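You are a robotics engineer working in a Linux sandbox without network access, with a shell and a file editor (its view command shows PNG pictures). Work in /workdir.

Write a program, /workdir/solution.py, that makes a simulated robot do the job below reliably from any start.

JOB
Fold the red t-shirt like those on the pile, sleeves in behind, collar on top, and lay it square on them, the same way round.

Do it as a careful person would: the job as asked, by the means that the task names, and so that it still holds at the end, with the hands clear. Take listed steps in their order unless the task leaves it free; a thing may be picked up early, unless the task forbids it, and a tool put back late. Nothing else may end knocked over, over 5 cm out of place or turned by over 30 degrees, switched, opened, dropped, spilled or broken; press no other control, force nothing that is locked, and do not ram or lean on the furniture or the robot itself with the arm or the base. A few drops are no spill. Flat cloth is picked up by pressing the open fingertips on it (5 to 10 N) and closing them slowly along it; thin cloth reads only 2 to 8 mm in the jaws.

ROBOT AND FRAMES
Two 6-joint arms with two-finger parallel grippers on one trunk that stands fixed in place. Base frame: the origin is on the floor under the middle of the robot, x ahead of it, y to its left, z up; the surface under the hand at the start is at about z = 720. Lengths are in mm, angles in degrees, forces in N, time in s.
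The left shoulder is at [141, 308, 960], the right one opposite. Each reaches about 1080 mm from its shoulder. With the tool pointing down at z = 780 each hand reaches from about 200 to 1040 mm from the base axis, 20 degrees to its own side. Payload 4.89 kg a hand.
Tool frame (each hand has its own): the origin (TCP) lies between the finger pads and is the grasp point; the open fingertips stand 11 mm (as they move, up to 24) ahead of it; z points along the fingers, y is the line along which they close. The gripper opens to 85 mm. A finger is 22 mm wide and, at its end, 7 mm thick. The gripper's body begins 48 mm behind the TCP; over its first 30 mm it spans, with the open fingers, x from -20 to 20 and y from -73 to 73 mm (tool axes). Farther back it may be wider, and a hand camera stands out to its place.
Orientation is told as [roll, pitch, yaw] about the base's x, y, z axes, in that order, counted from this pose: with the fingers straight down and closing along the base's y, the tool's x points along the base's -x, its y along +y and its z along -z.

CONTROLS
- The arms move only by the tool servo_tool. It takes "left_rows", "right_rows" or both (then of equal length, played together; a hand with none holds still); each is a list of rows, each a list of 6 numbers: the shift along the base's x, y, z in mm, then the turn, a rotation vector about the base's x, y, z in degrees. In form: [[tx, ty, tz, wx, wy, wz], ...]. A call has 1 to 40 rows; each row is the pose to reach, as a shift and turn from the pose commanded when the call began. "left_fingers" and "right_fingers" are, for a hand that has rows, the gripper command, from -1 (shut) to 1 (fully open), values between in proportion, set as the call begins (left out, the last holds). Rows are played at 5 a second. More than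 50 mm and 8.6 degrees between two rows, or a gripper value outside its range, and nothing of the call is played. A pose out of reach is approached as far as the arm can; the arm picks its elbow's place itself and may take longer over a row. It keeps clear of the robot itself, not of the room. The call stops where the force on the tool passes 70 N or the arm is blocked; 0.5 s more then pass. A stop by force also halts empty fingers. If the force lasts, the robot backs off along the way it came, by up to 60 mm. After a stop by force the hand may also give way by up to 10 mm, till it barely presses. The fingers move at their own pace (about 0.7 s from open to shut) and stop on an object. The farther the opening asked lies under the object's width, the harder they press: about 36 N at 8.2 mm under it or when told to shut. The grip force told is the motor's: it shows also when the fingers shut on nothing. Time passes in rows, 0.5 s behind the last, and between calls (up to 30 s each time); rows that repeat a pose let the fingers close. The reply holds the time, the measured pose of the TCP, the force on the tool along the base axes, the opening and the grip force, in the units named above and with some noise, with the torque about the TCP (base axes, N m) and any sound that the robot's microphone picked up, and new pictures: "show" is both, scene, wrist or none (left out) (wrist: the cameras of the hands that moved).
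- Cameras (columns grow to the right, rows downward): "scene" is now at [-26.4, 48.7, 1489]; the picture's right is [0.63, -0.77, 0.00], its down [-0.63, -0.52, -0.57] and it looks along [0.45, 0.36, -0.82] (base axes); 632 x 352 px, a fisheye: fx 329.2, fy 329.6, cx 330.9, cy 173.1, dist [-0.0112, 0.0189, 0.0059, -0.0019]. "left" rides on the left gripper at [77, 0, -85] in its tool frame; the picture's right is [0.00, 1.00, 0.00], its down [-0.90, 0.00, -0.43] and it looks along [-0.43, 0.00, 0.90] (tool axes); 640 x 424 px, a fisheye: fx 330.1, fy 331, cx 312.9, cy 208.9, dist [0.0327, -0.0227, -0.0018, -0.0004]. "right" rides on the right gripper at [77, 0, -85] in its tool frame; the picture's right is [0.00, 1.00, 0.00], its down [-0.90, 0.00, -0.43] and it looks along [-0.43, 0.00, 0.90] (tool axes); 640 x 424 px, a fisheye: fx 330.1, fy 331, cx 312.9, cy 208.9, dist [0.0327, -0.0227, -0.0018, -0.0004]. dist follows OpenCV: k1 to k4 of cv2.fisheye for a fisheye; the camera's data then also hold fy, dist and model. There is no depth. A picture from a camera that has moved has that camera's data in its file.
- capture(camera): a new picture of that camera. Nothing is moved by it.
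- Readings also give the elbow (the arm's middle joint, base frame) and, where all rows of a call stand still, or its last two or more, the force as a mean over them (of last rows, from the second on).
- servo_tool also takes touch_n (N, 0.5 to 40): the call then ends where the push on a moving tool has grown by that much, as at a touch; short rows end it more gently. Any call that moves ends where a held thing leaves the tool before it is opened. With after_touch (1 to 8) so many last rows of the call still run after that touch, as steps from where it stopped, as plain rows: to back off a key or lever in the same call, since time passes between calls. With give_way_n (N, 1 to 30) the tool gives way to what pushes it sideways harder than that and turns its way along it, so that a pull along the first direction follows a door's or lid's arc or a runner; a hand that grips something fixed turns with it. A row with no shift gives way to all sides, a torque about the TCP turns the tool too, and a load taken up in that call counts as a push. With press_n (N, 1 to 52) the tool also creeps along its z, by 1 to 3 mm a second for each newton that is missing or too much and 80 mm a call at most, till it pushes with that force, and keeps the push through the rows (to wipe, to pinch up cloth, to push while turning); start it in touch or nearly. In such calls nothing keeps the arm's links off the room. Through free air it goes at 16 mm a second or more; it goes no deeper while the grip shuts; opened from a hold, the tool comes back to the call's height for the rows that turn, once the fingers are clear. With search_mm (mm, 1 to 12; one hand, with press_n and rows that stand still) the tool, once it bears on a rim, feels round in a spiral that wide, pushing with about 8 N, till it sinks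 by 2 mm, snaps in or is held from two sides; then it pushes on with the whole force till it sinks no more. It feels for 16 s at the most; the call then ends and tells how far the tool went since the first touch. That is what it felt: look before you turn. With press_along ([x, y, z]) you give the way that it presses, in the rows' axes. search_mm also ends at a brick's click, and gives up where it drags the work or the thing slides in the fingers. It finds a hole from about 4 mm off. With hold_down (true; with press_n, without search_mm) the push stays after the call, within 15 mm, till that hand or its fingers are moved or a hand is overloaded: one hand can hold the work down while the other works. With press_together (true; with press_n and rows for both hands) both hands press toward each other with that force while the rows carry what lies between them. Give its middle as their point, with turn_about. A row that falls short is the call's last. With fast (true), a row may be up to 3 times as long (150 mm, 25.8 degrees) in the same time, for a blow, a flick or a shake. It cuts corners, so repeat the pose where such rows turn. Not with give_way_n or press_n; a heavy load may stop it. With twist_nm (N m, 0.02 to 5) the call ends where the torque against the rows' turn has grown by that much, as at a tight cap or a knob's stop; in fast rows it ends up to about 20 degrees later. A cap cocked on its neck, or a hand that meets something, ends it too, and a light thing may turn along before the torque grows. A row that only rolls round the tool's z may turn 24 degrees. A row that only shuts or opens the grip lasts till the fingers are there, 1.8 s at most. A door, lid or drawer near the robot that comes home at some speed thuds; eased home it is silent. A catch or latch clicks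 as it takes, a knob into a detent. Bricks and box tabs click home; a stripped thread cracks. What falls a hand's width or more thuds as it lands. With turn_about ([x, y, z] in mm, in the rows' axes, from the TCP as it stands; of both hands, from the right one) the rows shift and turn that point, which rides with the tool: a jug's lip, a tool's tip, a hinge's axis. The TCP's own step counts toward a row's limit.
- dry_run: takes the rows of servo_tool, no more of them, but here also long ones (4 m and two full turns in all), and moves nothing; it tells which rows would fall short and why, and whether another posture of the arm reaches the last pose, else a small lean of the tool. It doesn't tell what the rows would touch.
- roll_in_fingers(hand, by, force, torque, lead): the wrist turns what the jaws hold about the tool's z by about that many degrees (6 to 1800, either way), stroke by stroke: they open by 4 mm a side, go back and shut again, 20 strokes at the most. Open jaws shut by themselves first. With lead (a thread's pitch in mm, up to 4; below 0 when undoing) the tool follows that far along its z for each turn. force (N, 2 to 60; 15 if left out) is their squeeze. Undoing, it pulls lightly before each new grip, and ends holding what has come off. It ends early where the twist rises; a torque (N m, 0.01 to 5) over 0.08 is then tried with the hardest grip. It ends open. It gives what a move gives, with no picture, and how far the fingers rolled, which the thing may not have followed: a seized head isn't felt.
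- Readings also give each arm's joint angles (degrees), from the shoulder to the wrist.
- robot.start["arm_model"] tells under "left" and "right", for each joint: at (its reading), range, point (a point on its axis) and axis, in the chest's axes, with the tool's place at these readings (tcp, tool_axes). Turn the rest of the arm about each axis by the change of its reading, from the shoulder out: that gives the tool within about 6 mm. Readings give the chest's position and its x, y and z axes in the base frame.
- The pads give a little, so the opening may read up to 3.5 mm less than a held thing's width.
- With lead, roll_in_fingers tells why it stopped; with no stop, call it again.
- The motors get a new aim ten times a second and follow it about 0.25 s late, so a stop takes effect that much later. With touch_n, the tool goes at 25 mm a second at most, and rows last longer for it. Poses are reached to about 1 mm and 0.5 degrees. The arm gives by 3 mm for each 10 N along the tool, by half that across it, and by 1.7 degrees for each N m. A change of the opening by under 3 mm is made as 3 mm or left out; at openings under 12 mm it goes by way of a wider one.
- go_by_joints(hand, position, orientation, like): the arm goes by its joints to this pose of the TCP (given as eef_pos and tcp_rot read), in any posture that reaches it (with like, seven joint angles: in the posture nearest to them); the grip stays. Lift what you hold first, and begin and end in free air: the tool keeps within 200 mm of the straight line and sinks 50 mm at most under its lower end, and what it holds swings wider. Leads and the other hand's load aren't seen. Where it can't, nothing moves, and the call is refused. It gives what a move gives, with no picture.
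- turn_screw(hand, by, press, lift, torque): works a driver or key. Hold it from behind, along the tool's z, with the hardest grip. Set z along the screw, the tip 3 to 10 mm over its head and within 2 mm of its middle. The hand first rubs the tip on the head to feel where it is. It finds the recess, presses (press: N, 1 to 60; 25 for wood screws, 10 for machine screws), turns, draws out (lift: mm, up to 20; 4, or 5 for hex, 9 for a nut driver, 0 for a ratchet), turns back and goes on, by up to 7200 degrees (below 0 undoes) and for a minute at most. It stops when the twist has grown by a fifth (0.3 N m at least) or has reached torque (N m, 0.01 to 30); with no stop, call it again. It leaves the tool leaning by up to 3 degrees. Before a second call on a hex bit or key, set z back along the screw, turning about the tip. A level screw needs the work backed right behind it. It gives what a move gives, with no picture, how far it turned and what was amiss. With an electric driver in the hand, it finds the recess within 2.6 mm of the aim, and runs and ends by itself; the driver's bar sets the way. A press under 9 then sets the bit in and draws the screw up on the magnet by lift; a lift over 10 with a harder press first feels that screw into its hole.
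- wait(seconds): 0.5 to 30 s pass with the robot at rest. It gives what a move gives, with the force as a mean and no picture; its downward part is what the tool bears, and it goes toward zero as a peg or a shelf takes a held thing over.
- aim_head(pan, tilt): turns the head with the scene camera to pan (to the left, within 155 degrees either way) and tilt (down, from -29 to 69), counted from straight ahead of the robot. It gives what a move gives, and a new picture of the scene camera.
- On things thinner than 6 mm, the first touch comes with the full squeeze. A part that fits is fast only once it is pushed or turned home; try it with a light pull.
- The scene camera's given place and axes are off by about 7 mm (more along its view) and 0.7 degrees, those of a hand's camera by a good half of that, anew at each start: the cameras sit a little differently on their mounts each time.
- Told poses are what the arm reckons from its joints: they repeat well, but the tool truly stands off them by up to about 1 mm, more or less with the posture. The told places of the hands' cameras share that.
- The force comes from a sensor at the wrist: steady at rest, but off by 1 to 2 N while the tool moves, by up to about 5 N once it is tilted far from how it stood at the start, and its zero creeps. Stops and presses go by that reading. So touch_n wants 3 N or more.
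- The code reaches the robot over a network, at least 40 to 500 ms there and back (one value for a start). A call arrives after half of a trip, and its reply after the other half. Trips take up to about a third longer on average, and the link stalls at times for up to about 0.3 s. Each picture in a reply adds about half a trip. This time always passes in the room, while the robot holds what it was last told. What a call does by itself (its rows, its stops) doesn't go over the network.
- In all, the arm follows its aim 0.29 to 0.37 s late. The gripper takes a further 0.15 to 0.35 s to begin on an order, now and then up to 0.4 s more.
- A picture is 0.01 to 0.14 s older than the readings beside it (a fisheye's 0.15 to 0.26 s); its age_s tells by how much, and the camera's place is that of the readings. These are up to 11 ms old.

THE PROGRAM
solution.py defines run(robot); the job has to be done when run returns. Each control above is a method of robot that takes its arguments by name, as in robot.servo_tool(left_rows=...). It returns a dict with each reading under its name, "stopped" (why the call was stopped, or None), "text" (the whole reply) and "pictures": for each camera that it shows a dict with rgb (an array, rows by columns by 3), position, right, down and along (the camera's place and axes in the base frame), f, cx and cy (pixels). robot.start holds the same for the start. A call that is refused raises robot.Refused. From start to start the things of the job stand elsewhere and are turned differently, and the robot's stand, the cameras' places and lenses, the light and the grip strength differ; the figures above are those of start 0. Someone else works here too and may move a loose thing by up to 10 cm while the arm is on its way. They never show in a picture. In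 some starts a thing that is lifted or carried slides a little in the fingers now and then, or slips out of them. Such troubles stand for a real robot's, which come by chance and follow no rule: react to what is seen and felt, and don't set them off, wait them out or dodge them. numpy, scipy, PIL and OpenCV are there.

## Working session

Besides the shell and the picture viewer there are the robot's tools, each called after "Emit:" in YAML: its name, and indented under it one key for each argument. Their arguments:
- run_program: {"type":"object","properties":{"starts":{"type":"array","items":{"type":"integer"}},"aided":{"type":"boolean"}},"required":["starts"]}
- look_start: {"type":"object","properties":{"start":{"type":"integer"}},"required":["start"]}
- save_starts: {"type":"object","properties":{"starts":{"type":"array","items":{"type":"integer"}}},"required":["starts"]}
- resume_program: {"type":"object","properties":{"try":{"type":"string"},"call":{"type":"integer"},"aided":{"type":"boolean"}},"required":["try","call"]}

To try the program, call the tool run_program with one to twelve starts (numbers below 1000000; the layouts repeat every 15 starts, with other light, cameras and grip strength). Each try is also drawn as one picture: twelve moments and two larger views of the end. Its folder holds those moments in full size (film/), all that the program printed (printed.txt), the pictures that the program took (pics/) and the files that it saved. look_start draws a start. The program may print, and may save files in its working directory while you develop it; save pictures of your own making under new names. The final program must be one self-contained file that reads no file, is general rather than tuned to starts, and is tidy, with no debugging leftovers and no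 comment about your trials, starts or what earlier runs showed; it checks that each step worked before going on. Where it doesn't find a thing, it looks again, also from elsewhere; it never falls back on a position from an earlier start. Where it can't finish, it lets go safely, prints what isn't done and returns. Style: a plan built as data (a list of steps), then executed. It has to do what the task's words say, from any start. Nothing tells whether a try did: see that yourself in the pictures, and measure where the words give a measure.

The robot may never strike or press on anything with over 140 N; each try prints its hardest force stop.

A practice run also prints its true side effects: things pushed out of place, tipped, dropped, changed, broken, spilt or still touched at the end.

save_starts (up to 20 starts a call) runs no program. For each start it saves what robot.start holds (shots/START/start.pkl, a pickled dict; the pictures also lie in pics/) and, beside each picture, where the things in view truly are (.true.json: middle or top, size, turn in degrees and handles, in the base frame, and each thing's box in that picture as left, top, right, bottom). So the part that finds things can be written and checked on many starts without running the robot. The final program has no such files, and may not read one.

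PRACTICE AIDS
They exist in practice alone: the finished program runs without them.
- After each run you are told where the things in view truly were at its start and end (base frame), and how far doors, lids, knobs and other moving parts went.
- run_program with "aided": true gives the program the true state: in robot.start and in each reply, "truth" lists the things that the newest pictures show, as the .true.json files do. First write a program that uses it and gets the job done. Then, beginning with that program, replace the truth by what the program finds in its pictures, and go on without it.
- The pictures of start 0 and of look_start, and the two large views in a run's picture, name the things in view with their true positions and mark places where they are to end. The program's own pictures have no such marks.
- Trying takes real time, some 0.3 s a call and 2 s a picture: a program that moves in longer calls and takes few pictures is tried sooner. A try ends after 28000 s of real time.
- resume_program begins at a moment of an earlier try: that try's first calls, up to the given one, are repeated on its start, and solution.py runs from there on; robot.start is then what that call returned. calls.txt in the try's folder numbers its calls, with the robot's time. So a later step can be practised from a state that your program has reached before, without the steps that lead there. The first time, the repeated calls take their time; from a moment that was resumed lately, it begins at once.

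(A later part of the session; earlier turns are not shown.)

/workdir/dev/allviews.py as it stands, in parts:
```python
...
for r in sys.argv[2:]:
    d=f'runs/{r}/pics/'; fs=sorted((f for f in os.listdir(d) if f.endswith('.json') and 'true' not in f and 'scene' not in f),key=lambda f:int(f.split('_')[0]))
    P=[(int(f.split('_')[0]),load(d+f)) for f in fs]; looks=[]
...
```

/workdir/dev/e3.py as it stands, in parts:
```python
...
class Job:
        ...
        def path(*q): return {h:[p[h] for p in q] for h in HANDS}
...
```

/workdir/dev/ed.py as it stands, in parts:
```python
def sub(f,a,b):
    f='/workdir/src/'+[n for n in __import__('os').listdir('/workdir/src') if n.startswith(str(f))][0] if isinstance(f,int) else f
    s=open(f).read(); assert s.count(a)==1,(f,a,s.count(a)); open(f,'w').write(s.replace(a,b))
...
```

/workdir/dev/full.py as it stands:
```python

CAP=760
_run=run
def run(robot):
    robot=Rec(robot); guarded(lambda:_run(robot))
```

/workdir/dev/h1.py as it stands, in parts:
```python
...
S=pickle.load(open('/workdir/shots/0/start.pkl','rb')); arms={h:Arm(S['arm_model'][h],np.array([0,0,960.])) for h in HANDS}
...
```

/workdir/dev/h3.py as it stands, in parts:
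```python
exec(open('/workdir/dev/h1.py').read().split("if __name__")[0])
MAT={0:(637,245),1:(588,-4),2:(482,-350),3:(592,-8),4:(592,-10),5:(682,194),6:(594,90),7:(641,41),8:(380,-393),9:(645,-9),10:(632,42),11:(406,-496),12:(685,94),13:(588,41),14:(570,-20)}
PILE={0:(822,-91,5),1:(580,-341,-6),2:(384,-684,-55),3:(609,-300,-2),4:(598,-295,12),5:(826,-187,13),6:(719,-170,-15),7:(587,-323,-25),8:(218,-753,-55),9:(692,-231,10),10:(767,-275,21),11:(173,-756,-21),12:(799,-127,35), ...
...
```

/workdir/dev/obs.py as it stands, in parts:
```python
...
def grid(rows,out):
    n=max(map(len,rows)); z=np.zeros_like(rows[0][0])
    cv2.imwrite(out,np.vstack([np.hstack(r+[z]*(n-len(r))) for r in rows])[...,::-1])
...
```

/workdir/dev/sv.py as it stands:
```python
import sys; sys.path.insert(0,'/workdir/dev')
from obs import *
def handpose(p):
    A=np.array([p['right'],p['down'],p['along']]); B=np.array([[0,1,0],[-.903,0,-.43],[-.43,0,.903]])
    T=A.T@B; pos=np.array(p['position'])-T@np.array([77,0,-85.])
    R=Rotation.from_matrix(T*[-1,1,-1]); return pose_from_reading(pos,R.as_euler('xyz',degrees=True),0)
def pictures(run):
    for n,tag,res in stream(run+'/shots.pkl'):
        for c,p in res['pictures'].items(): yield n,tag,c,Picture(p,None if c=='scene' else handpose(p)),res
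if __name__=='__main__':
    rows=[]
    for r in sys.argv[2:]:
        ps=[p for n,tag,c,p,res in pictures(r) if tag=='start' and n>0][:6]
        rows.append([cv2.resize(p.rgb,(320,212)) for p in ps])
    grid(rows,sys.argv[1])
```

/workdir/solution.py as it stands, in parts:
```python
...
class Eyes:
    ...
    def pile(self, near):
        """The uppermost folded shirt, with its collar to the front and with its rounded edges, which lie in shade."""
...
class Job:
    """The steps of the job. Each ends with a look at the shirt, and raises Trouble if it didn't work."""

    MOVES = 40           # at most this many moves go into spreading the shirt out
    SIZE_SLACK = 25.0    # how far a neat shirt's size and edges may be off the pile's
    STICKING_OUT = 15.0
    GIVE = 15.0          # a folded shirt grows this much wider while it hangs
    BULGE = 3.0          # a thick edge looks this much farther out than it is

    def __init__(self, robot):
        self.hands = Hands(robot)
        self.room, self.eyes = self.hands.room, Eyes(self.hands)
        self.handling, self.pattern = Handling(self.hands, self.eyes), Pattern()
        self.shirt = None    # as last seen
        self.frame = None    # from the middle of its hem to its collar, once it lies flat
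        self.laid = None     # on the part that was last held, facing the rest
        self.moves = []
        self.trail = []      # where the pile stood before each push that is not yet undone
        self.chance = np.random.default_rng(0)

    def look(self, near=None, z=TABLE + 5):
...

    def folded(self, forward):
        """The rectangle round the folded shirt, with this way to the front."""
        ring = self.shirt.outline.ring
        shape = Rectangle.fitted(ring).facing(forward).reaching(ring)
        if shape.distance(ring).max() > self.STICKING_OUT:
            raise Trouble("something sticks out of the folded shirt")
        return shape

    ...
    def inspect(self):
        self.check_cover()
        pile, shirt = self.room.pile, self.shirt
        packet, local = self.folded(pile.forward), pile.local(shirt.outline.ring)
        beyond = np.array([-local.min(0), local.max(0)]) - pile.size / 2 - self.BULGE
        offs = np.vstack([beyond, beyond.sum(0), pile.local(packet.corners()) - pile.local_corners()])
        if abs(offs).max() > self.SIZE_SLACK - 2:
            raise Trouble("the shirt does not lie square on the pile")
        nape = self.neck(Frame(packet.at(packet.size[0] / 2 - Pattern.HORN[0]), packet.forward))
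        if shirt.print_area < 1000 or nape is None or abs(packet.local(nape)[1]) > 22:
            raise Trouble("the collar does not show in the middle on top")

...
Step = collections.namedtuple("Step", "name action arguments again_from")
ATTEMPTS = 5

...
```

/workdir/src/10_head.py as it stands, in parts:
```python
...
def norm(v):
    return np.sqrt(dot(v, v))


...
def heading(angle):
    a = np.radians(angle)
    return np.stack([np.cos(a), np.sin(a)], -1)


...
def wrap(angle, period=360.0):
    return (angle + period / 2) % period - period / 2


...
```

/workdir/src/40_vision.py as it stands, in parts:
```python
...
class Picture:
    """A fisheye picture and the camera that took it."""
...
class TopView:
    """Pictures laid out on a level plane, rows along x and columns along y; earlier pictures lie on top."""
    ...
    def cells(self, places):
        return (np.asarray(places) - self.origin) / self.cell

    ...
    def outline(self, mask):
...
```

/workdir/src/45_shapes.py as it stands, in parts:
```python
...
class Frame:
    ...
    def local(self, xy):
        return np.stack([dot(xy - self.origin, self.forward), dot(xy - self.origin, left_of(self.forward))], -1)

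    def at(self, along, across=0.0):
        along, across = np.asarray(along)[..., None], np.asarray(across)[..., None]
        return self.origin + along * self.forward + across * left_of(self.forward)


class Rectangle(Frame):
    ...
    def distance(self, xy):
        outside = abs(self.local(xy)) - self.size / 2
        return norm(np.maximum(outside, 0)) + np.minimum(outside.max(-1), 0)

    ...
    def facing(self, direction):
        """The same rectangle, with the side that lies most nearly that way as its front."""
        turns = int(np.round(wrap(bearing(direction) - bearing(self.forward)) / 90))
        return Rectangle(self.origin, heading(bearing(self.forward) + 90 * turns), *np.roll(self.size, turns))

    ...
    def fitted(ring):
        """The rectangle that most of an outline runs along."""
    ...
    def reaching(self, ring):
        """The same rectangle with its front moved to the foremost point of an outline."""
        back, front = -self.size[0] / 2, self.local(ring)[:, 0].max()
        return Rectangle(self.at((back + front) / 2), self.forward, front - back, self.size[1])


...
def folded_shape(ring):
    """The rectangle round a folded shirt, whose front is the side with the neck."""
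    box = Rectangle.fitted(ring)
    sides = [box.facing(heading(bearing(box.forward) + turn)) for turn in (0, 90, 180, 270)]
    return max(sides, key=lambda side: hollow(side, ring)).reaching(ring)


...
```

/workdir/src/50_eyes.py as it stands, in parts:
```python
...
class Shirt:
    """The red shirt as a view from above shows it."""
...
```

```bash
cd /workdir; cat src/50_eyes.py; cat src/40_vision.py
```

```text
# ---------------------------------------------------------------- looking

class Shirt:
    """The red shirt as a view from above shows it."""

    def __init__(self, view):
        colours, self.view = view.colours, view
        red = largest_patch(colours.red)
        if red.sum() * view.cell ** 2 < 8000:
            raise Trouble("the red shirt is not in sight")
        pale = (colours.saturation < 0.24) | (abs(colours.hue - 45) < 20)
        printed = pale & hull_of(red) & (colours.value > 0.9 * np.median(colours.value[red]))
        printed = ndimage.binary_opening(printed, iterations=2)
        self.mask = ndimage.binary_fill_holes(largest_patch(red | ndimage.binary_dilation(printed)))
        self.points, self.outline = view.points(self.mask), view.outline(self.mask)
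        self.area = len(self.points) * view.cell ** 2
        self.print_area = (printed & self.mask).sum() * view.cell ** 2
        self.middle = (self.points.min(0) + self.points.max(0)) / 2
        self.depths = view.cell * (ndimage.distance_transform_edt(self.mask) - ndimage.distance_transform_edt(~self.mask))

    def depth(self, places):
        """How far inside the outline these places lie; below zero outside it."""
        return self.view.sample(self.depths, places)

    def covers(self, place):
        return self.depth(place[None])[0] > 0

    def inside(self, tip, by=18.0):
        """A place just inside a tip of the outline, and the way that the tip points."""
        out = unit(tip - self.points[norm(self.points - tip) < 45].mean(0))
        return tip - by * out, out

    def bulk(self, tip):
        """Which share of the ground round a tip is covered: little where a thin corner sticks out."""
        return np.sum(norm(self.points - tip) < 55) * self.view.cell ** 2 / (np.pi * 55 ** 2)

    def tips(self):
        """The corners of the outline. First come thin ones with a straight flank, as a sleeve or the hem has."""
        outline = self.outline
        return outline.ring[sorted(outline.corners, key=lambda i: self.bulk(outline.ring[i]) - 0.0015 * outline.straight_from(i))]


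class Eyes:
    """Takes pictures with the hands' cameras and finds things in them."""

    def __init__(self, hands):
        self.hands, self.room = hands, hands.room
        start = hands.reading["pictures"]
        self.mount = {hand: (start[hand]["position"] - hands.at[hand][:3]) @ tool_axes(hands.at[hand])
                      for hand in HANDS}
        self.first_pictures = [Picture(start[name], hands.at.get(name)) for name in (*HANDS, "scene")]
        self.error = {hand: np.zeros(2) for hand in HANDS}
        self.asides = itertools.cycle((0.0, -20.0, 20.0))

    def picture(self, hand):
        at = self.hands.at[hand]
        picture = Picture(self.hands.robot.capture(camera=hand)["pictures"][hand], at, self.hands.opening(hand))
        picture.origin[:2] -= self.error[hand] @ [heading(at[3]), heading(at[3] + 90)]
        return picture

    def pose_with_camera_at(self, hand, xy, z, yaw, lean=(0.0, 0.0)):
        p = pose(xy, z, yaw, lean)
        p[:2] -= (tool_axes(p) @ self.mount[hand])[:2]
        return p

    def within_reach(self, hand, xy, reach=560.0):
        base = self.hands.arms[hand].base[:2]
        return base + unit(xy - base) * np.clip(norm(xy - base), 300, reach)

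    def look_pose(self, hand, target, forward, aside=0.0, z=LOOK_Z):
        """A pose that has the target in the middle of the part of the picture that the fingers leave free."""
        height = z + 85 - TABLE
        camera = self.within_reach(hand, target - 0.2 * height * forward + aside * left_of(forward),
                                   560 + 0.8 * (LOOK_Z - z))
        slant = unit(target - camera) * np.degrees(np.arctan2(norm(target - camera), height))
        p = self.pose_with_camera_at(hand, camera, z, bearing(forward), slant - 17 * forward)
        return self.hands.arms[hand].leaning_to_reach(p)

    def look(self, target):
        """A picture of a place from either hand; the one from more nearly above comes first."""
        forward = unit(target)
        options = [{hand: self.look_pose(hand, target, forward, apart * self.hands.arms[hand].side) for hand in HANDS}
                   for apart in (120, 160, 210, 280, 360)]
        goals = max(options, key=lambda option: min(self.room.for_hands(option), 5))
        self.hands.travel(goals, grips=dict.fromkeys(HANDS, OPEN))
        return sorted(map(self.picture, HANDS), key=lambda picture: norm(picture.origin[:2] - target))

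    def look_closely(self, target):
        """One picture from nearer by, with the other hand out of the way."""
        hand = min(HANDS, key=lambda hand: norm(self.hands.arms[hand].base[:2] - target))
        forward = unit(target - self.hands.arms[hand].base[:2])
        self.hands.travel({hand: self.look_pose(hand, target, forward, z=1130.0)}, grips=dict.fromkeys(HANDS, OPEN))
        return self.picture(hand)

    def look_round(self):
        """Pictures of the whole work surface, from elsewhere than the last time."""
        pictures, aside = [], next(self.asides)
        for back, turn in ((0, 0), (35, 0), (0, -45)):
            goals = {hand: self.room.rest_pose(hand, aside) for hand in HANDS}
            for hand, goal in goals.items():
                goal[2:] += [-2 * back, turn * self.hands.arms[hand].side, *(-back * heading(goal[3]))]
            self.hands.travel(goals, grips=dict.fromkeys(HANDS, OPEN))
            pictures += map(self.picture, HANDS)
        return pictures

    def spot_shirt(self, pictures):
        """Roughly where the shirt is: the largest red patch on or against the mat. With none, where to search."""
        view = TopView(pictures, self.room.middle, 900, TABLE, 4.0)
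        near_mat = ndimage.distance_transform_edt(~largest_patch(view.colours.mat, 2)) * view.cell < 150
        points = view.points(largest_patch(view.colours.red & near_mat))
        return points.mean(0) if len(points) * view.cell ** 2 > 3000 else self.room.middle

    def shirt(self, near, z=TABLE + 4):
        """The whole shirt from above. Looks again if it isn't where expected or is cut off."""
        for _ in range(4):
            pictures = self.look(near)
            try:
                shirt = Shirt(TopView(pictures, near, 480, z, 2.0))
            except Trouble:
                near = self.spot_shirt(pictures + self.look_round())
                continue
            if norm(shirt.middle - near) > 90:
                near = shirt.middle
                continue
            cut = shirt.view.cut_off(shirt.mask)
            if len(cut):
                shirt = Shirt(TopView(pictures + self.look((cut.mean(0) + near) / 2), shirt.middle, 480, z, 2.0))
            return shirt
        raise Trouble("the red shirt is not in sight")

    def has_moved(self, shirt, hand):
        """Whether the shirt under a hand no longer lies as it was seen."""
        view = TopView([self.picture(hand)], self.hands.at[hand][:2], 130, shirt.view.z, 3.0)
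        depth = shirt.depth(view.grid)
        changed = view.colours.mat & (depth > 20) | view.colours.red & (depth < -50) & (self.room.on_mat(view.grid) > 30)
        return changed.sum() * view.cell ** 2 > 1500

    def mat(self, pictures):
        """The rectangle that most pictures show as mat."""
        votes = 0
        for picture in pictures:
            view = TopView([picture], self.room.middle, 1000, TABLE, 4.0)
            counts = view.seen & (norm(view.grid - picture.origin[:2]) < 850) & (view.grid[..., 0] > PLATE_FRONT - 20)
            votes = votes + counts * np.where(view.colours.mat, 1.0, -0.7)
        patch = largest_patch(votes > 0, 4)
        if patch.sum() * view.cell ** 2 < 3e5:
            raise Trouble("the mat is not in sight")
        return Rectangle.fitted(view.outline(patch).ring)

    def top_of_pile(self, pictures, near, half, z, cell):
        """The view, and the patch of it that the uppermost folded shirt fills."""
        view = TopView(pictures, near, half, z, cell)
        dyed = view.colours.dyed & (self.room.mat.distance(view.grid) < 15)
        patch = largest_patch(dyed, int(16 / cell))
        if patch.sum() * cell ** 2 < 8000:
            raise Trouble("the pile is not in sight")
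        alike = abs(wrap(view.colours.hue - np.median(view.colours.hue[patch]))) < 30
        return view, ndimage.binary_fill_holes(largest_patch(dyed & alike, 2))

    def spot_pile(self, pictures):
        view, patch = self.top_of_pile(pictures, self.room.middle, 800, TABLE + 35, 4.0)
        return view.points(patch).mean(0)

    def pile(self, near):
        """The uppermost folded shirt, with its collar to the front and with its rounded edges, which lie in shade."""
        for _ in range(4):
            picture = self.look_closely(near)
            try:
                view, patch = self.top_of_pile([picture], near, 320, self.room.pile_top - 6, 1.5)
            except Trouble:
                near = self.spot_pile(self.look_round())
                continue
            ring = view.outline(patch).ring
            if not len(view.cut_off(patch)) and norm(ring.mean(0) - near) < 60:
                shape = folded_shape(ring)
                return Rectangle(shape.origin, shape.forward, *(shape.size + 12))
            near = ring.mean(0)
        raise Trouble("the pile is not wholly in sight")

    def calibrate(self, hand, landmark):
        """Find by how much a camera misplaces things: turned about itself, it has to see the shirt stay put."""
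        camera = self.within_reach(hand, landmark - 170 * unit(landmark - self.hands.arms[hand].base[:2]), 580)
        yaws = bearing(landmark - camera) + np.array([-45.0, 45.0])
        views = []
        for yaw in yaws:
            self.hands.travel({hand: self.pose_with_camera_at(hand, camera, LOOK_Z, yaw)})
            views.append(TopView([self.picture(hand)], landmark, 300, TABLE, 1.5))
        first, second = (view.colours.red.astype(np.float32) for view in views)
        inner = np.s_[16:-16, 16:-16]
        both = ndimage.binary_erosion(views[0].seen & views[1].seen, np.ones((33, 33))).astype(np.float32)
        misfit = cv2.matchTemplate(first, second[inner], cv2.TM_SQDIFF, mask=both[inner])
        if misfit.min() < 0.05 * (second * both).sum() - 100:
            shift = 1.5 * (np.array(np.unravel_index(misfit.argmin(), misfit.shape)) - 16)
            turns = [np.array([heading(yaw), heading(yaw + 90)]).T for yaw in yaws]
            self.error[hand] += np.linalg.solve(turns[0] - turns[1], shift)


# ---------------------------------------------------------------- pictures

def box_corners(x, y, z):
    return np.array(list(itertools.product(x, y, z)), float)


class Picture:
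    """A fisheye picture and the camera that took it."""

    def __init__(self, data, hand_pose=None, opening=OPEN):
        self.rgb = np.asarray(data["rgb"])
        self.origin = np.array(data["position"], float)
        self.axes = np.array([data["right"], data["down"], data["along"]], float)
        self.focal = np.array([data["f"], data.get("fy", data["f"])])
        self.centre = np.array([data["cx"], data["cy"]])
        self.dist = np.r_[np.array(data.get("dist", np.zeros(4)))[::-1], 1.0]
        self.clear = np.zeros(self.rgb.shape[:2], np.uint8)
        cv2.circle(self.clear, tuple(self.centre.astype(int)), int(self.focal[0]), 1, -1)
        self.clear[[0, -1]] = self.clear[:, [0, -1]] = 0
        if hand_pose is not None:
            for box in self.gripper_boxes(opening):
                shadow = self.project(hand_pose[:3] + box @ tool_axes(hand_pose).T)
                cv2.fillConvexPoly(self.clear, cv2.convexHull(shadow.astype(np.int32)), 0)

    @staticmethod
    def gripper_boxes(opening):
        pad, tip = opening / 2, fingertip_reach(opening)
        yield box_corners((-22, 22), (-80, 80), (-80, -52))
        for side in (1, -1):
            yield box_corners((-14, 14), side * np.array([pad - 5, pad + 16]), (-30, tip + 5))
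            yield box_corners((-20, 20), side * np.array([pad - 15, pad + 34]), (-60, -20))

    def project(self, points):
        v = (points - self.origin) @ self.axes.T
        radius = norm(v[..., :2]) + 1e-9
        angle = np.minimum(np.arctan2(radius, v[..., 2]), 1.45)
        bent = angle * np.polyval(self.dist, angle ** 2)
        return self.centre + self.focal * v[..., :2] * (bent / radius)[..., None]


class TopView:
    """Pictures laid out on a level plane, rows along x and columns along y; earlier pictures lie on top."""

    def __init__(self, pictures, middle, half, z, cell):
        self.cell, self.z, self.origin = cell, z, np.asarray(middle, float) - half
        ticks = np.arange(0, 2 * half, cell)
        points = np.stack(np.meshgrid(ticks + self.origin[0], ticks + self.origin[1], [z], indexing="ij"), -1)[:, :, 0]
        self.rgb = np.zeros(points.shape, np.uint8)
        self.seen = np.zeros(points.shape[:2], bool)
        for picture in pictures:
            pixels = picture.project(points).astype(np.float32)
            fresh = (cv2.remap(picture.clear, pixels, None, cv2.INTER_NEAREST) > 0) & ~self.seen
            self.rgb[fresh] = cv2.remap(picture.rgb, pixels, None, cv2.INTER_LINEAR)[fresh]
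            self.seen |= fresh
        self.colours, self.grid = Colours(self.rgb), points[..., :2]

    def place(self, cells):
        return self.origin + self.cell * np.asarray(cells, float)

    def cells(self, places):
        return (np.asarray(places) - self.origin) / self.cell

    def points(self, mask):
        return self.place(np.argwhere(mask))

    def sample(self, values, places):
        cells = np.moveaxis(self.cells(places), -1, 0)
        return ndimage.map_coordinates(values, cells, output=float, order=1, mode="nearest")

    def cut_off(self, mask):
        """The places where a patch runs out of sight."""
        return self.points(mask & ndimage.binary_dilation(~self.seen, iterations=3, border_value=1))

    def outline(self, mask):
        contours, _ = cv2.findContours(mask.astype(np.uint8), cv2.RETR_EXTERNAL, cv2.CHAIN_APPROX_NONE)
        ring = self.place(max(contours, key=len)[:, 0, ::-1])
        ring = ndimage.gaussian_filter1d(ring, 1.5, axis=0, mode="wrap")
        if dot(left_of(ring), np.roll(ring, -1, 0)).sum() < 0:
            ring = ring[::-1]
        return Outline(resampled(np.vstack([ring, ring[:1]]), Outline.STEP)[:-1])


def resampled(line, step):
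    length = np.r_[0, np.cumsum(norm(np.diff(line, axis=0)))]
    ticks = np.linspace(0, length[-1], max(int(round(length[-1] / step)), 1) + 1)
    return np.stack([np.interp(ticks, length, part) for part in line.T], -1)


class Colours:
    """Sorts the cells of a view by colour, relative to how the mat looks in it."""

    def __init__(self, rgb):
        smooth = cv2.GaussianBlur(rgb.astype(np.float32) / 255, (0, 0), 0.8)
        self.hue, self.saturation, self.value = hue, saturation, value = np.moveaxis(
            cv2.cvtColor(smooth, cv2.COLOR_RGB2HSV), -1, 0)
        self.red = (abs(wrap(hue + 3)) < 19) & (saturation > 0.28) & (value > 0.08)
        blue = (abs(hue - 214) < 19) & (saturation > 0.2) & (value > 0.08)
        mat_hue, mat_saturation = (np.median(hue[blue]), np.percentile(saturation[blue], 70)) if blue.any() else (210, 0.5)
        self.mat = (abs(hue - mat_hue) < 12) & (saturation > 0.68 * mat_saturation) & (value > 0.08)
        self.dyed = (abs(wrap(hue - mat_hue)) > 13) & (saturation > 0.3) & (value > 0.15) & ~self.red


def largest_patch(mask, cleaning=1):
    labels, count = ndimage.label(ndimage.binary_opening(mask, iterations=cleaning))
    if count == 0:
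        return labels > 0
    return labels == 1 + np.argmax(np.bincount(labels.ravel())[1:])


def hull_of(mask):
    hull = np.zeros(mask.shape, np.uint8)
    cv2.fillConvexPoly(hull, cv2.convexHull(cv2.findNonZero(mask.astype(np.uint8))), 1)
    return hull > 0
```

```bash
cd /workdir; cat > dev/taper.py <<'EOF'
"""taper.py out RUN... : width profile of the last strip and of the final packet of unlogged tries"""
import sys,json,os; sys.path.insert(0,'/workdir/dev')
from sv import *
from h3 import PILE
def load(f):
    p=json.load(open(f)); p['rgb']=cv2.imread(f[:-4]+'png')[...,::-1].copy(); return Picture(p,handpose(p))
def prof(K,ring,backs):
    L=K.local(ring); f=L[:,0].max(); out=[]
    for b in backs:
        s=L[abs(L[:,0]-(f-b))<8]; out.append((s[:,1].max(),s[:,1].min()))
    return np.array(out)
ims=[]; S=[]; Pk=[]
for r in sys.argv[2:]:
    d=f'runs/{r}/pics/'; fs=sorted((f for f in os.listdir(d) if f.endswith('.json') and 'true' not in f and 'scene' not in f),key=lambda f:int(f.split('_')[0]))
    P=[(int(f.split('_')[0]),f) for f in fs]; lay=int(r.split('start')[1])%15
    strip=None
    for (n,a),(m,b) in list(zip(P,P[1:]))[::-1]:
        if m!=n+1: continue
        ps=[load(d+a),load(d+b)]
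        if min(p.origin[2] for p in ps)<1200: continue
        try: sh=Shirt(TopView(ps,np.mean([p.origin[:2] for p in ps],0)*1.2,700,725,4.))
        except Trouble: continue
        ps.sort(key=lambda p:norm(p.origin[:2]-sh.middle))
        sh=Shirt(TopView(ps,sh.middle,400,725,1.5)); K=folded_shape(sh.outline.ring)
        if K.size[0]>380: strip=(K,sh,ps); break
    K,sh,ps=strip; a=prof(K,sh.outline.ring,(45,80,130,180,220,280,340,400))
    g=np.arange(240,-240,-1.5); h=np.arange(130,-130,-1.5); pts=K.at(g[:,None]+0*h,h[None]+0*g[:,None]); v=sh.view
    im=cv2.remap(v.rgb,v.cells(pts)[...,::-1].astype('f4'),None,cv2.INTER_LINEAR); cv2.putText(im,r[9:],(2,12),0,.45,(255,255,255)); ims.append(im)
    Q=Rectangle(PILE[lay][:2],heading(PILE[lay][2]),229,189); ps=sorted((load(d+f) for f in fs[-2:]),key=lambda p:norm(p.origin[:2]-Q.origin))
    s2=Shirt(TopView(ps,Q.origin,400,772,1.)); K2=Rectangle.fitted(s2.outline.ring).facing(Q.forward).reaching(s2.outline.ring)
    b=prof(K2,s2.outline.ring,(45,80,130,180,210))
    print(r,'strip',(a[:,0]-a[:,1]).round().astype(int),'packet',(b[:,0]-b[:,1]).round().astype(int)); S.append(a); Pk.append(b)
print('strip',np.mean(S,0).T.round(),np.std(S,0).T.round()); print('packet',np.mean(Pk,0).T.round(),np.std(Pk,0).T.round())
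grid([ims[i:i+6] for i in range(0,len(ims),6)],sys.argv[1])
EOF
python3 dev/taper.py view/a.png $(cd runs; ls -d 031_*)
```

```text
031_start120 strip [176 174 171 169 165 165 164 168] packet [191 190 181 169 166]
031_start121 strip [176 179 177 177 177 178 180 183] packet [199 214 204 192 179]
031_start122 strip [179 178 172 173 175 181 184 185] packet [203 201 189 188 186]
031_start124 strip [171 171 165 165 167 168 168 170] packet [188 188 176 170 165]
031_start125 strip [174 175 174 171 172 170 171 173] packet [191 191 182 177 173]
031_start126 strip [171 168 167 168 169 170 174 178] packet [198 197 182 174 176]
031_start127 strip [169 170 168 168 170 172 176 178] packet [192 197 188 175 172]
031_start128 strip [174 174 172 171 173 175 178 180] packet [195 196 188 181 180]
031_start129 strip [174 176 174 174 176 177 178 177] packet [212 206 191 181 177]
031_start131 strip [173 172 168 164 163 165 169 172] packet [195 196 187 176 172]
031_start132 strip [187 185 181 180 180 182 180 182] packet [213 208 194 187 184]
031_start133 strip [164 163 160 161 161 162 163 164] packet [172 180 173 163 162]
strip [[ 85.  86.  86.  86.  86.  87.  87.  87.]
 [-89. -87. -85. -84. -84. -86. -87. -89.]] [[3. 3. 3. 3. 3. 3. 3. 3.]
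 [3. 3. 3. 3. 3. 4. 4. 3.]]
packet [[ 96.  98.  93.  90.  88.]
 [-99. -99. -93. -88. -87.]] [[4. 6. 5. 4. 5.]
 [7. 5. 3. 5. 6.]]
```

View /workdir/view/a.png

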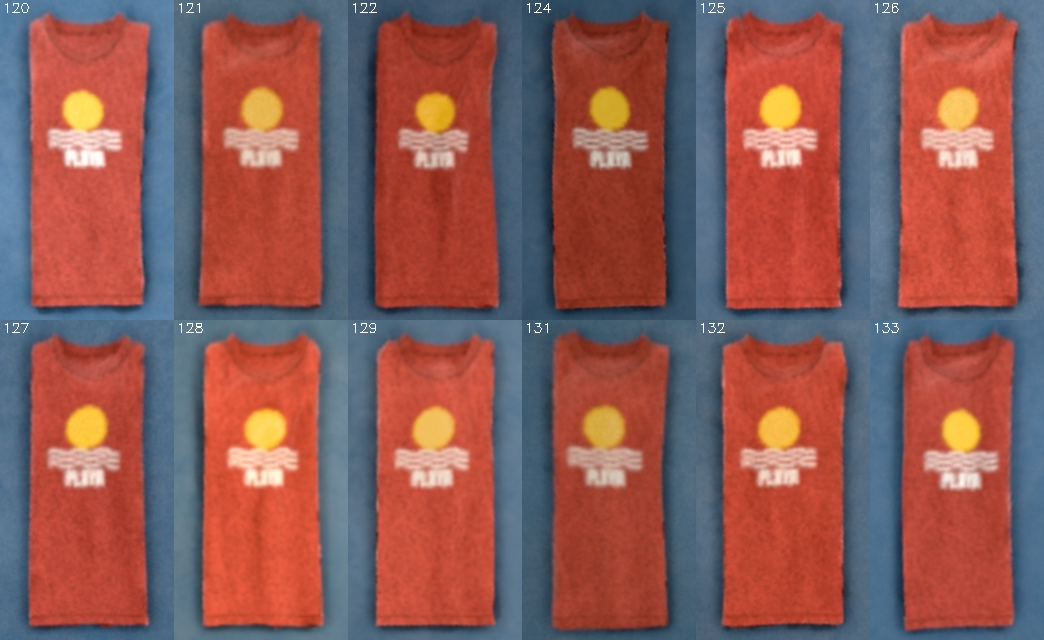

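```bash
cd /workdir; cat > /tmp/own.py <<'EOF'
import sys,json,os; sys.path.insert(0,'/workdir/dev')
from sv import *
from h3 import PILE
def load(f):
    p=json.load(open(f)); p['rgb']=cv2.imread(f[:-4]+'png')[...,::-1].copy(); return Picture(p,handpose(p))
for r in sys.argv[1:]:
    lay=int(r.split('start')[1])%15; d=f'runs/{r}/pics/'
    fs=sorted((f for f in os.listdir(d) if f.endswith('.json') and 'true' not in f),key=lambda f:int(f.split('_')[0]))
    P=Rectangle(PILE[lay][:2],heading(PILE[lay][2]),229,189); ps=sorted((load(d+f) for f in fs[-2:]),key=lambda p:norm(p.origin[:2]-P.origin))
    row=[]
    for q in (ps,ps[::-1]):
      for dx in (0,0.7,1.3):
        sh=Shirt(TopView(q,P.origin+dx,480,772,2.)); K=Rectangle.fitted(sh.outline.ring).facing(P.forward).reaching(sh.outline.ring)
        row.append(round(K.distance(sh.outline.ring).max(),1))
    print(r,row)
EOF
python3 /tmp/own.py $(cd runs; ls -d 031_*); grep -l "take_off_pile\|lies neatly" runs/*/printed.txt; cat dev/ed.py; cat dev/mockall.sh
```

```text
031_start120 [np.float64(6.7), np.float64(5.9), np.float64(6.7), np.float64(4.3), np.float64(4.5), np.float64(4.2)]
031_start121 [np.float64(16.2), np.float64(15.2), np.float64(14.9), np.float64(10.0), np.float64(13.1), np.float64(12.1)]
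031_start122 [np.float64(7.7), np.float64(7.8), np.float64(8.2), np.float64(14.1), np.float64(15.0), np.float64(14.3)]
031_start124 [np.float64(7.9), np.float64(7.9), np.float64(8.1), np.float64(14.6), np.float64(14.1), np.float64(15.7)]
031_start125 [np.float64(3.9), np.float64(3.7), np.float64(4.0), np.float64(8.8), np.float64(9.2), np.float64(9.7)]
031_start126 [np.float64(13.1), np.float64(13.3), np.float64(13.6), np.float64(10.1), np.float64(10.2), np.float64(9.6)]
031_start127 [np.float64(11.7), np.float64(12.8), np.float64(12.8), np.float64(12.9), np.float64(12.8), np.float64(12.8)]
runs/022_start15/printed.txt
runs/022_start16/printed.txt
runs/022_start17/printed.txt
runs/022_start19/printed.txt
runs/022_start21/printed.txt
runs/025_start36/printed.txt
runs/025_start37/printed.txt
runs/025_start38/printed.txt
runs/026_start60/printed.txt
runs/026_start69/printed.txt
runs/028_start75/printed.txt
runs/031_start122/printed.txt
def sub(f,a,b):
    f='/workdir/src/'+[n for n in __import__('os').listdir('/workdir/src') if n.startswith(str(f))][0] if isinstance(f,int) else f
    s=open(f).read(); assert s.count(a)==1,(f,a,s.count(a)); open(f,'w').write(s.replace(a,b))
def between(f,a,b,new):
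    f='/workdir/src/'+[n for n in __import__('os').listdir('/workdir/src') if n.startswith(str(f))][0] if isinstance(f,int) else f
    s=open(f).read(); assert s.count(a)==1,(f,a,s.count(a)); i=s.index(a); j=len(s) if b is None else s.index(b,i+1); open(f,'w').write(s[:i]+new+s[j:])
#!/bin/bash
# mockall.sh starts... : two at a time
export OMP_NUM_THREADS=1 OPENBLAS_NUM_THREADS=1
printf '%s\n' "$@" | xargs -P2 -I{} sh -c 'python3 /workdir/dev/mock.py {} > /tmp/mock/out{}.txt 2>&1'
for s in "$@"; do cat /tmp/mock/out$s.txt | sed 's/   spread//g' | tr '\n' ' ' | sed 's/   tight/\n   tight/g; s/The folded shirt lies on the pile./OK/' | cut -c1-${W:-230}; echo; doneTraceback (most recent call last):
  File "/tmp/own.py", line 13, in <module>
    sh=Shirt(TopView(q,P.origin+dx,480,772,2.)); K=Rectangle.fitted(sh.outline.ring).facing(P.forward).reaching(sh.outline.ring)
  File "<string>", line 723, in __init__
obs.Trouble: the red shirt is not in sight
```

```bash
cd /workdir; cat > /tmp/hue.py <<'EOF'
import sys,json,os; sys.path.insert(0,'/workdir/dev')
from sv import *
from h3 import PILE
def load(f):
    p=json.load(open(f)); p['rgb']=cv2.imread(f[:-4]+'png')[...,::-1].copy(); return Picture(p,handpose(p))
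ims=[]
for r in sys.argv[1:]:
    lay=int(r.split('start')[1])%15; d=f'runs/{r}/pics/'
    fs=sorted((f for f in os.listdir(d) if f.endswith('.json') and 'true' not in f),key=lambda f:int(f.split('_')[0]))
    P=Rectangle(PILE[lay][:2],heading(PILE[lay][2]),229,189)
    for f in fs[-2:]:
        p=load(d+f); v=TopView([p],P.origin,480,772,2.); c=v.colours
        m=(P.distance(v.grid)<-20)&v.seen&(c.saturation>.3)&(abs(wrap(c.hue))<35)
        h=wrap(c.hue[m]); print(r,f,'hue',np.percentile(h,[5,25,50,75,90]).round(1),'sat',np.median(c.saturation[m]).round(2),'val',np.median(c.value[m]).round(2),'red share',c.red[m].mean().round(2), 'mat hue',np.median(c.hue[c.mat]).round())
        if '128' in r: ims.append(p.rgb)
grid([ims],'view/a.png')
EOF
python3 /tmp/hue.py $(cd runs; ls -d 031_*)
```

```text
031_start120 246_left.json hue [4.9 5.8 6.3 6.7 7.8] sat 0.63 val 0.71 red share 0.95 mat hue 208.0
031_start120 247_right.json hue [5.3 6.1 6.5 6.9 8.2] sat 0.59 val 0.88 red share 0.95 mat hue 208.0
031_start121 153_left.json hue [ 7.9  8.4  8.8  9.8 15.5] sat 0.68 val 0.76 red share 0.92 mat hue 206.0
031_start121 154_right.json hue [6.8 7.2 7.6 7.9 9.6] sat 0.6 val 1.0 red share 0.95 mat hue 208.0
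031_start122 418_left.json hue [ 4.4  6.4  7.   7.8 12.4] sat 0.64 val 0.68 red share 0.93 mat hue 209.0
031_start122 419_right.json hue [ 6.8  7.1  7.3  7.8 13.2] sat 0.69 val 0.88 red share 0.94 mat hue 210.0
031_start124 150_left.json hue [ 7.2  8.6  9.3  9.7 10.6] sat 0.73 val 0.64 red share 0.95 mat hue 207.0
031_start124 151_right.json hue [ 7.6  8.2  8.5  8.8 13.4] sat 0.68 val 0.88 red share 0.94 mat hue 207.0
031_start125 156_left.json hue [ 5.2  5.8  6.3  6.8 11.2] sat 0.69 val 0.79 red share 0.95 mat hue 209.0
031_start125 157_right.json hue [1.9 3.9 4.5 4.9 5.3] sat 0.59 val 0.7 red share 0.96 mat hue 211.0
031_start126 157_left.json hue [ 6.7  7.4  7.9  8.5 12.1] sat 0.66 val 0.87 red share 0.94 mat hue 209.0
031_start126 158_right.json hue [ 7.6  7.9  8.2  8.4 10.3] sat 0.64 val 1.0 red share 0.96 mat hue 208.0
031_start127 150_left.json hue [5.4 6.3 6.8 7.4 9.5] sat 0.67 val 0.76 red share 0.94 mat hue 208.0
031_start127 151_right.json hue [4.9 6.  6.2 6.5 7.1] sat 0.64 val 0.78 red share 0.95 mat hue 210.0
031_start128 177_left.json hue [27.1 31.1 32.7 34.  34.5] sat 0.46 val 0.09 red share 0.0 mat hue 202.0
031_start128 178_right.json hue [ 7.6  8.2  8.7  9.4 11.8] sat 0.61 val 0.82 red share 0.94 mat hue 204.0
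031_start129 158_left.json hue [ 7.5  7.9  8.2  8.6 13.5] sat 0.66 val 0.81 red share 0.93 mat hue 207.0
031_start129 159_right.json hue [6.6 7.3 7.7 8.  9.1] sat 0.63 val 0.94 red share 0.95 mat hue 208.0Traceback (most recent call last):
  File "/tmp/hue.py", line 14, in <module>
    h=wrap(c.hue[m]); print(r,f,'hue',np.percentile(h,[5,25,50,75,90]).round(1),'sat',np.median(c.saturation[m]).round(2),'val',np.median(c.value[m]).round(2),'red share',c.red[m].mean().round(2), 'mat hue',np.median(c.hue[c.mat]).round())
                                      ~~~~~~~~~~~~~^^^^^^^^^^^^^^^^^^^
    return _quantile_unchecked(
        a, q, axis, out, overwrite_input, method, keepdims, weights)
    return _ureduce(a,
                    func=_quantile_ureduce_func,
    ...<5 lines>...
                    overwrite_input=overwrite_input,
                    method=method)
    r = func(a, **kwargs)
    result = _quantile(arr,
                       quantiles=q,
    ...<2 lines>...
                       out=out,
                       weights=wgt)
    slices_having_nans = np.isnan(arr[-1, ...])
                                  ~~~^^^^^^^^^
IndexError: index -1 is out of bounds for axis 0 with size 0
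```

View /workdir/view/a.png

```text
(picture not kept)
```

```bash
cd /workdir; python3 -c "
import cv2,numpy as np
a=[cv2.imread('runs/031_start128/pics/'+f) for f in ('177_left.png','178_right.png')]
cv2.imwrite('view/a.png',np.hstack(a))"; cat src/10_head.py | head -40; grep -n "lies neatly\|take_off_pile" runs/02[2568]*/printed.txt | cut -c1-200 | head -30
```

```text
"""Fold a crumpled red t-shirt and lay it square on the pile of folded ones.

Lengths are in mm and angles in degrees, in the robot's base frame. A hand's pose is
[x, y, z, yaw, lean x, lean y]: the lean is how far, and which way, the fingers point off the vertical.
"""
import collections
import contextlib
import copy
import itertools

import cv2
import numpy as np
from scipy import ndimage, optimize
from scipy.spatial import cKDTree
from scipy.spatial.transform import Rotation

HANDS = ("left", "right")
TABLE = 720.0            # about the height of the work surface
WALL_TOP = 1060.0        # the walls behind the mat and to its left are this high
CLUTTER_TOP = 830.0      # to its right lie things up to this height, and behind them stands a card that leans back
PLATE_FRONT = 170.0      # the plate that carries the arms ends here ...
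PLATE_SIDE = 580.0       # ... and here,
PLATE_TOP = 800.0        # and is this high
LOOK_Z = 1220.0          # the hands look down from this height
HOVER_Z = 850.0          # and travel no lower than this
OPEN = 85.0              # the jaws' widest opening
FINGER = 22.0            # a finger's width
RIDGE = 33.0             # the cross fold is pinched up this high, so that the jaws hold its lowest layer too


class Trouble(Exception):
    """A step did not work out."""


class Missed(Trouble):
    """The shirt was not picked up, so the step can be begun again."""


class NoRoom(Trouble):
    """The hands can't make this move."""
runs/022_start15/printed.txt:1:Could not see that it lies neatly: something sticks out of the folded shirt.
runs/022_start16/printed.txt:1:Could not see that it lies neatly: the shirt does not lie square on the pile.
runs/022_start17/printed.txt:1:Could not see that it lies neatly: the shirt does not lie square on the pile.
runs/022_start19/printed.txt:1:Could not see that it lies neatly: the shirt does not lie square on the pile.
runs/022_start21/printed.txt:6:Not done: fold its right side in behind; fold it in half and lay it on the pile; see that it lies neatly.
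runs/025_start36/printed.txt:6:Not done: spread the shirt out, face up; fold its left side in behind; fold its right side in behind; fold it in half and lay it on the pile; see that the shirt lies nea
runs/025_start37/printed.txt:1:Could not see that the shirt lies neatly: something sticks out of the folded shirt.
runs/025_start38/printed.txt:1:Could not see that the shirt lies neatly: the collar does not show in the middle on top.
runs/026_start60/printed.txt:1:Could not see that the shirt lies neatly: the shirt does not lie square on the pile.
runs/026_start69/printed.txt:1:Could not see that the shirt lies neatly: something sticks out of the folded shirt.
runs/028_start75/printed.txt:1:Could not see that the shirt lies neatly: something sticks out of the folded shirt.
```

View /workdir/view/a.png

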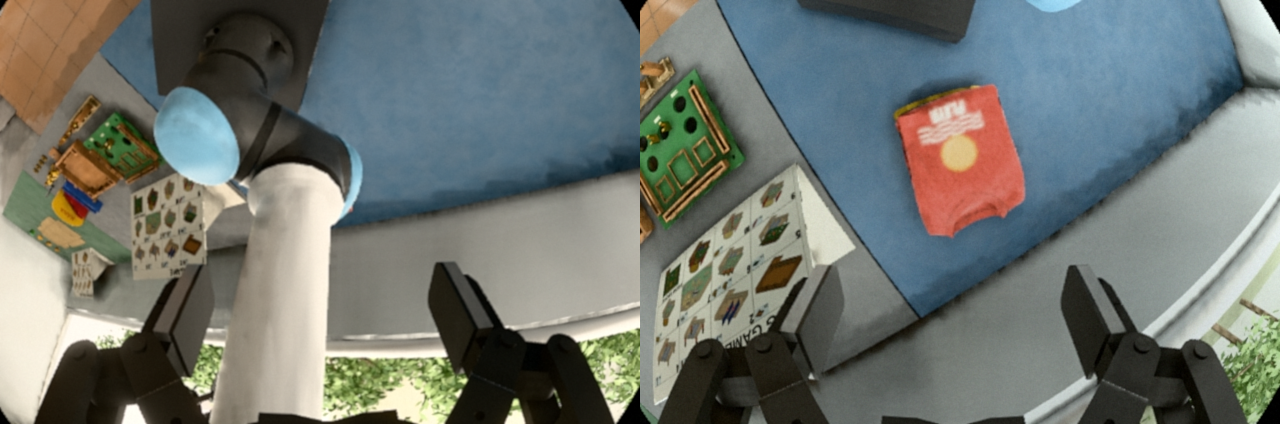

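```bash
cd /workdir; python3 - <<'EOF'
import sys; sys.path.insert(0,'dev')
from ed import *
sub(70,"    MOVES = 40           #","    MOVES = 55           #")
sub(70,"""    BULGE = 3.0          # a thick edge looks this much farther out than it is
""","""    BULGE = 3.0          # a thick edge looks this much farther out than it is
    DOUBT = (2.0, 1.5)   # the first times, a shirt that keeps the limits by less than this is folded again
""")
sub(70,"""        self.chance = np.random.default_rng(0)
""","""        self.doubts = iter(self.DOUBT)
        self.chance = np.random.default_rng(0)
""")
sub(70,"""            except Trouble:
                self.moves.append(None)
""","""            except Trouble as trouble:
                print(f"Spreading the shirt out another way: {trouble}.")
                self.moves.append(None)
""")
sub(70,"    def folded(self, forward):","    def folded(self, forward, doubt=0.0):")
sub(70,"if shape.distance(ring).max() > self.STICKING_OUT:","if shape.distance(ring).max() > self.STICKING_OUT - doubt:")
sub(70,"""        pile, shirt = self.room.pile, self.shirt
        packet, local = self.folded(pile.forward), pile""","""        pile, shirt, doubt = self.room.pile, self.shirt, next(self.doubts, 0.0)
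        packet, local = self.folded(pile.forward, doubt), pile""")
sub(70,"self.SIZE_SLACK - 2:","self.SIZE_SLACK - 2 - doubt:")
sub(70,"ATTEMPTS = 5","ATTEMPTS = 7")
EOF
diff -r src old/src_k; python3 dev/build.py dev/full.py; time W=420 dev/mockall.sh 120 122; python3 dev/build.py; python3 -m pyflakes solution.py 2>&1 | head; awk 'length>132' solution.py | wc -l; tail -8 solution.py
```

```text
diff -r src/70_job.py old/src_k/70_job.py
8c8
<     MOVES = 55           # at most this many moves go into spreading the shirt out
---
>     MOVES = 40           # at most this many moves go into spreading the shirt out
13d12
<     DOUBT = (2.0, 1.5)   # the first times, a shirt that keeps the limits by less than this is folded again
24d22
<         self.doubts = iter(self.DOUBT)
66,67c64
<             except Trouble as trouble:
<                 print(f"Spreading the shirt out another way: {trouble}.")
---
>             except Trouble:
211c208
<     def folded(self, forward, doubt=0.0):
---
>     def folded(self, forward):
215c212
<         if shape.distance(ring).max() > self.STICKING_OUT - doubt:
---
>         if shape.distance(ring).max() > self.STICKING_OUT:
309,310c306,307
<         pile, shirt, doubt = self.room.pile, self.shirt, next(self.doubts, 0.0)
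<         packet, local = self.folded(pile.forward, doubt), pile.local(shirt.outline.ring)
---
>         pile, shirt = self.room.pile, self.shirt
>         packet, local = self.folded(pile.forward), pile.local(shirt.outline.ring)
313c310
<         if abs(offs).max() > self.SIZE_SLACK - 2 - doubt:
---
>         if abs(offs).max() > self.SIZE_SLACK - 2:
329c326
< ATTEMPTS = 7
---
> ATTEMPTS = 5
start 120    out [597. 605.] 90.0; 495 [802. 315.] 174.0; 460 [827. 295.] 162.0; 300 [367. 275.] -5.0;OK t 186.0 stops 0 cpu 18 

start 122    out [521.  48.] 105.0; 495 [ 716. -182.] -162.0; 460 [ 711. -237.] -176.0; 300 [ 371. -122.] -4.0;   push False [ 567. -374.] -9;   push True [ 377. -680.] -55;OK t 216.2 stops 0 cpu 14 

python3.13: No module named pyflakes
0


def run(robot):
    job = Job(robot)
    left = carry_out(job, plan(job))
    with contextlib.suppress(Trouble, robot.Refused):
        job.return_pile()
    print("Not done: " + "; ".join(step.name for step in left) + "." if left else "The folded shirt lies on the pile.")
real	0m18.724s
user	0m31.917s
sys	0m0.633s
```

```bash
cd /workdir; ls shots | sort -n | tr '\n' ' '; echo; ls runs | sed 's/.*start//' | sort -nu | tail -30 | tr '\n' ' '; cp solution.py old/solution_l.py; rm -rf old/src_l; cp -r src old/src_l; df -h . | tail -1
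```

```text
0 1 2 3 4 5 6 7 8 9 10 11 12 13 14 
84 86 87 88 92 101 105 107 108 109 110 111 113 114 115 116 117 119 120 121 122 124 125 126 127 128 129 131 132 133 /dev/vda        252G   26G   57G  31% /
```

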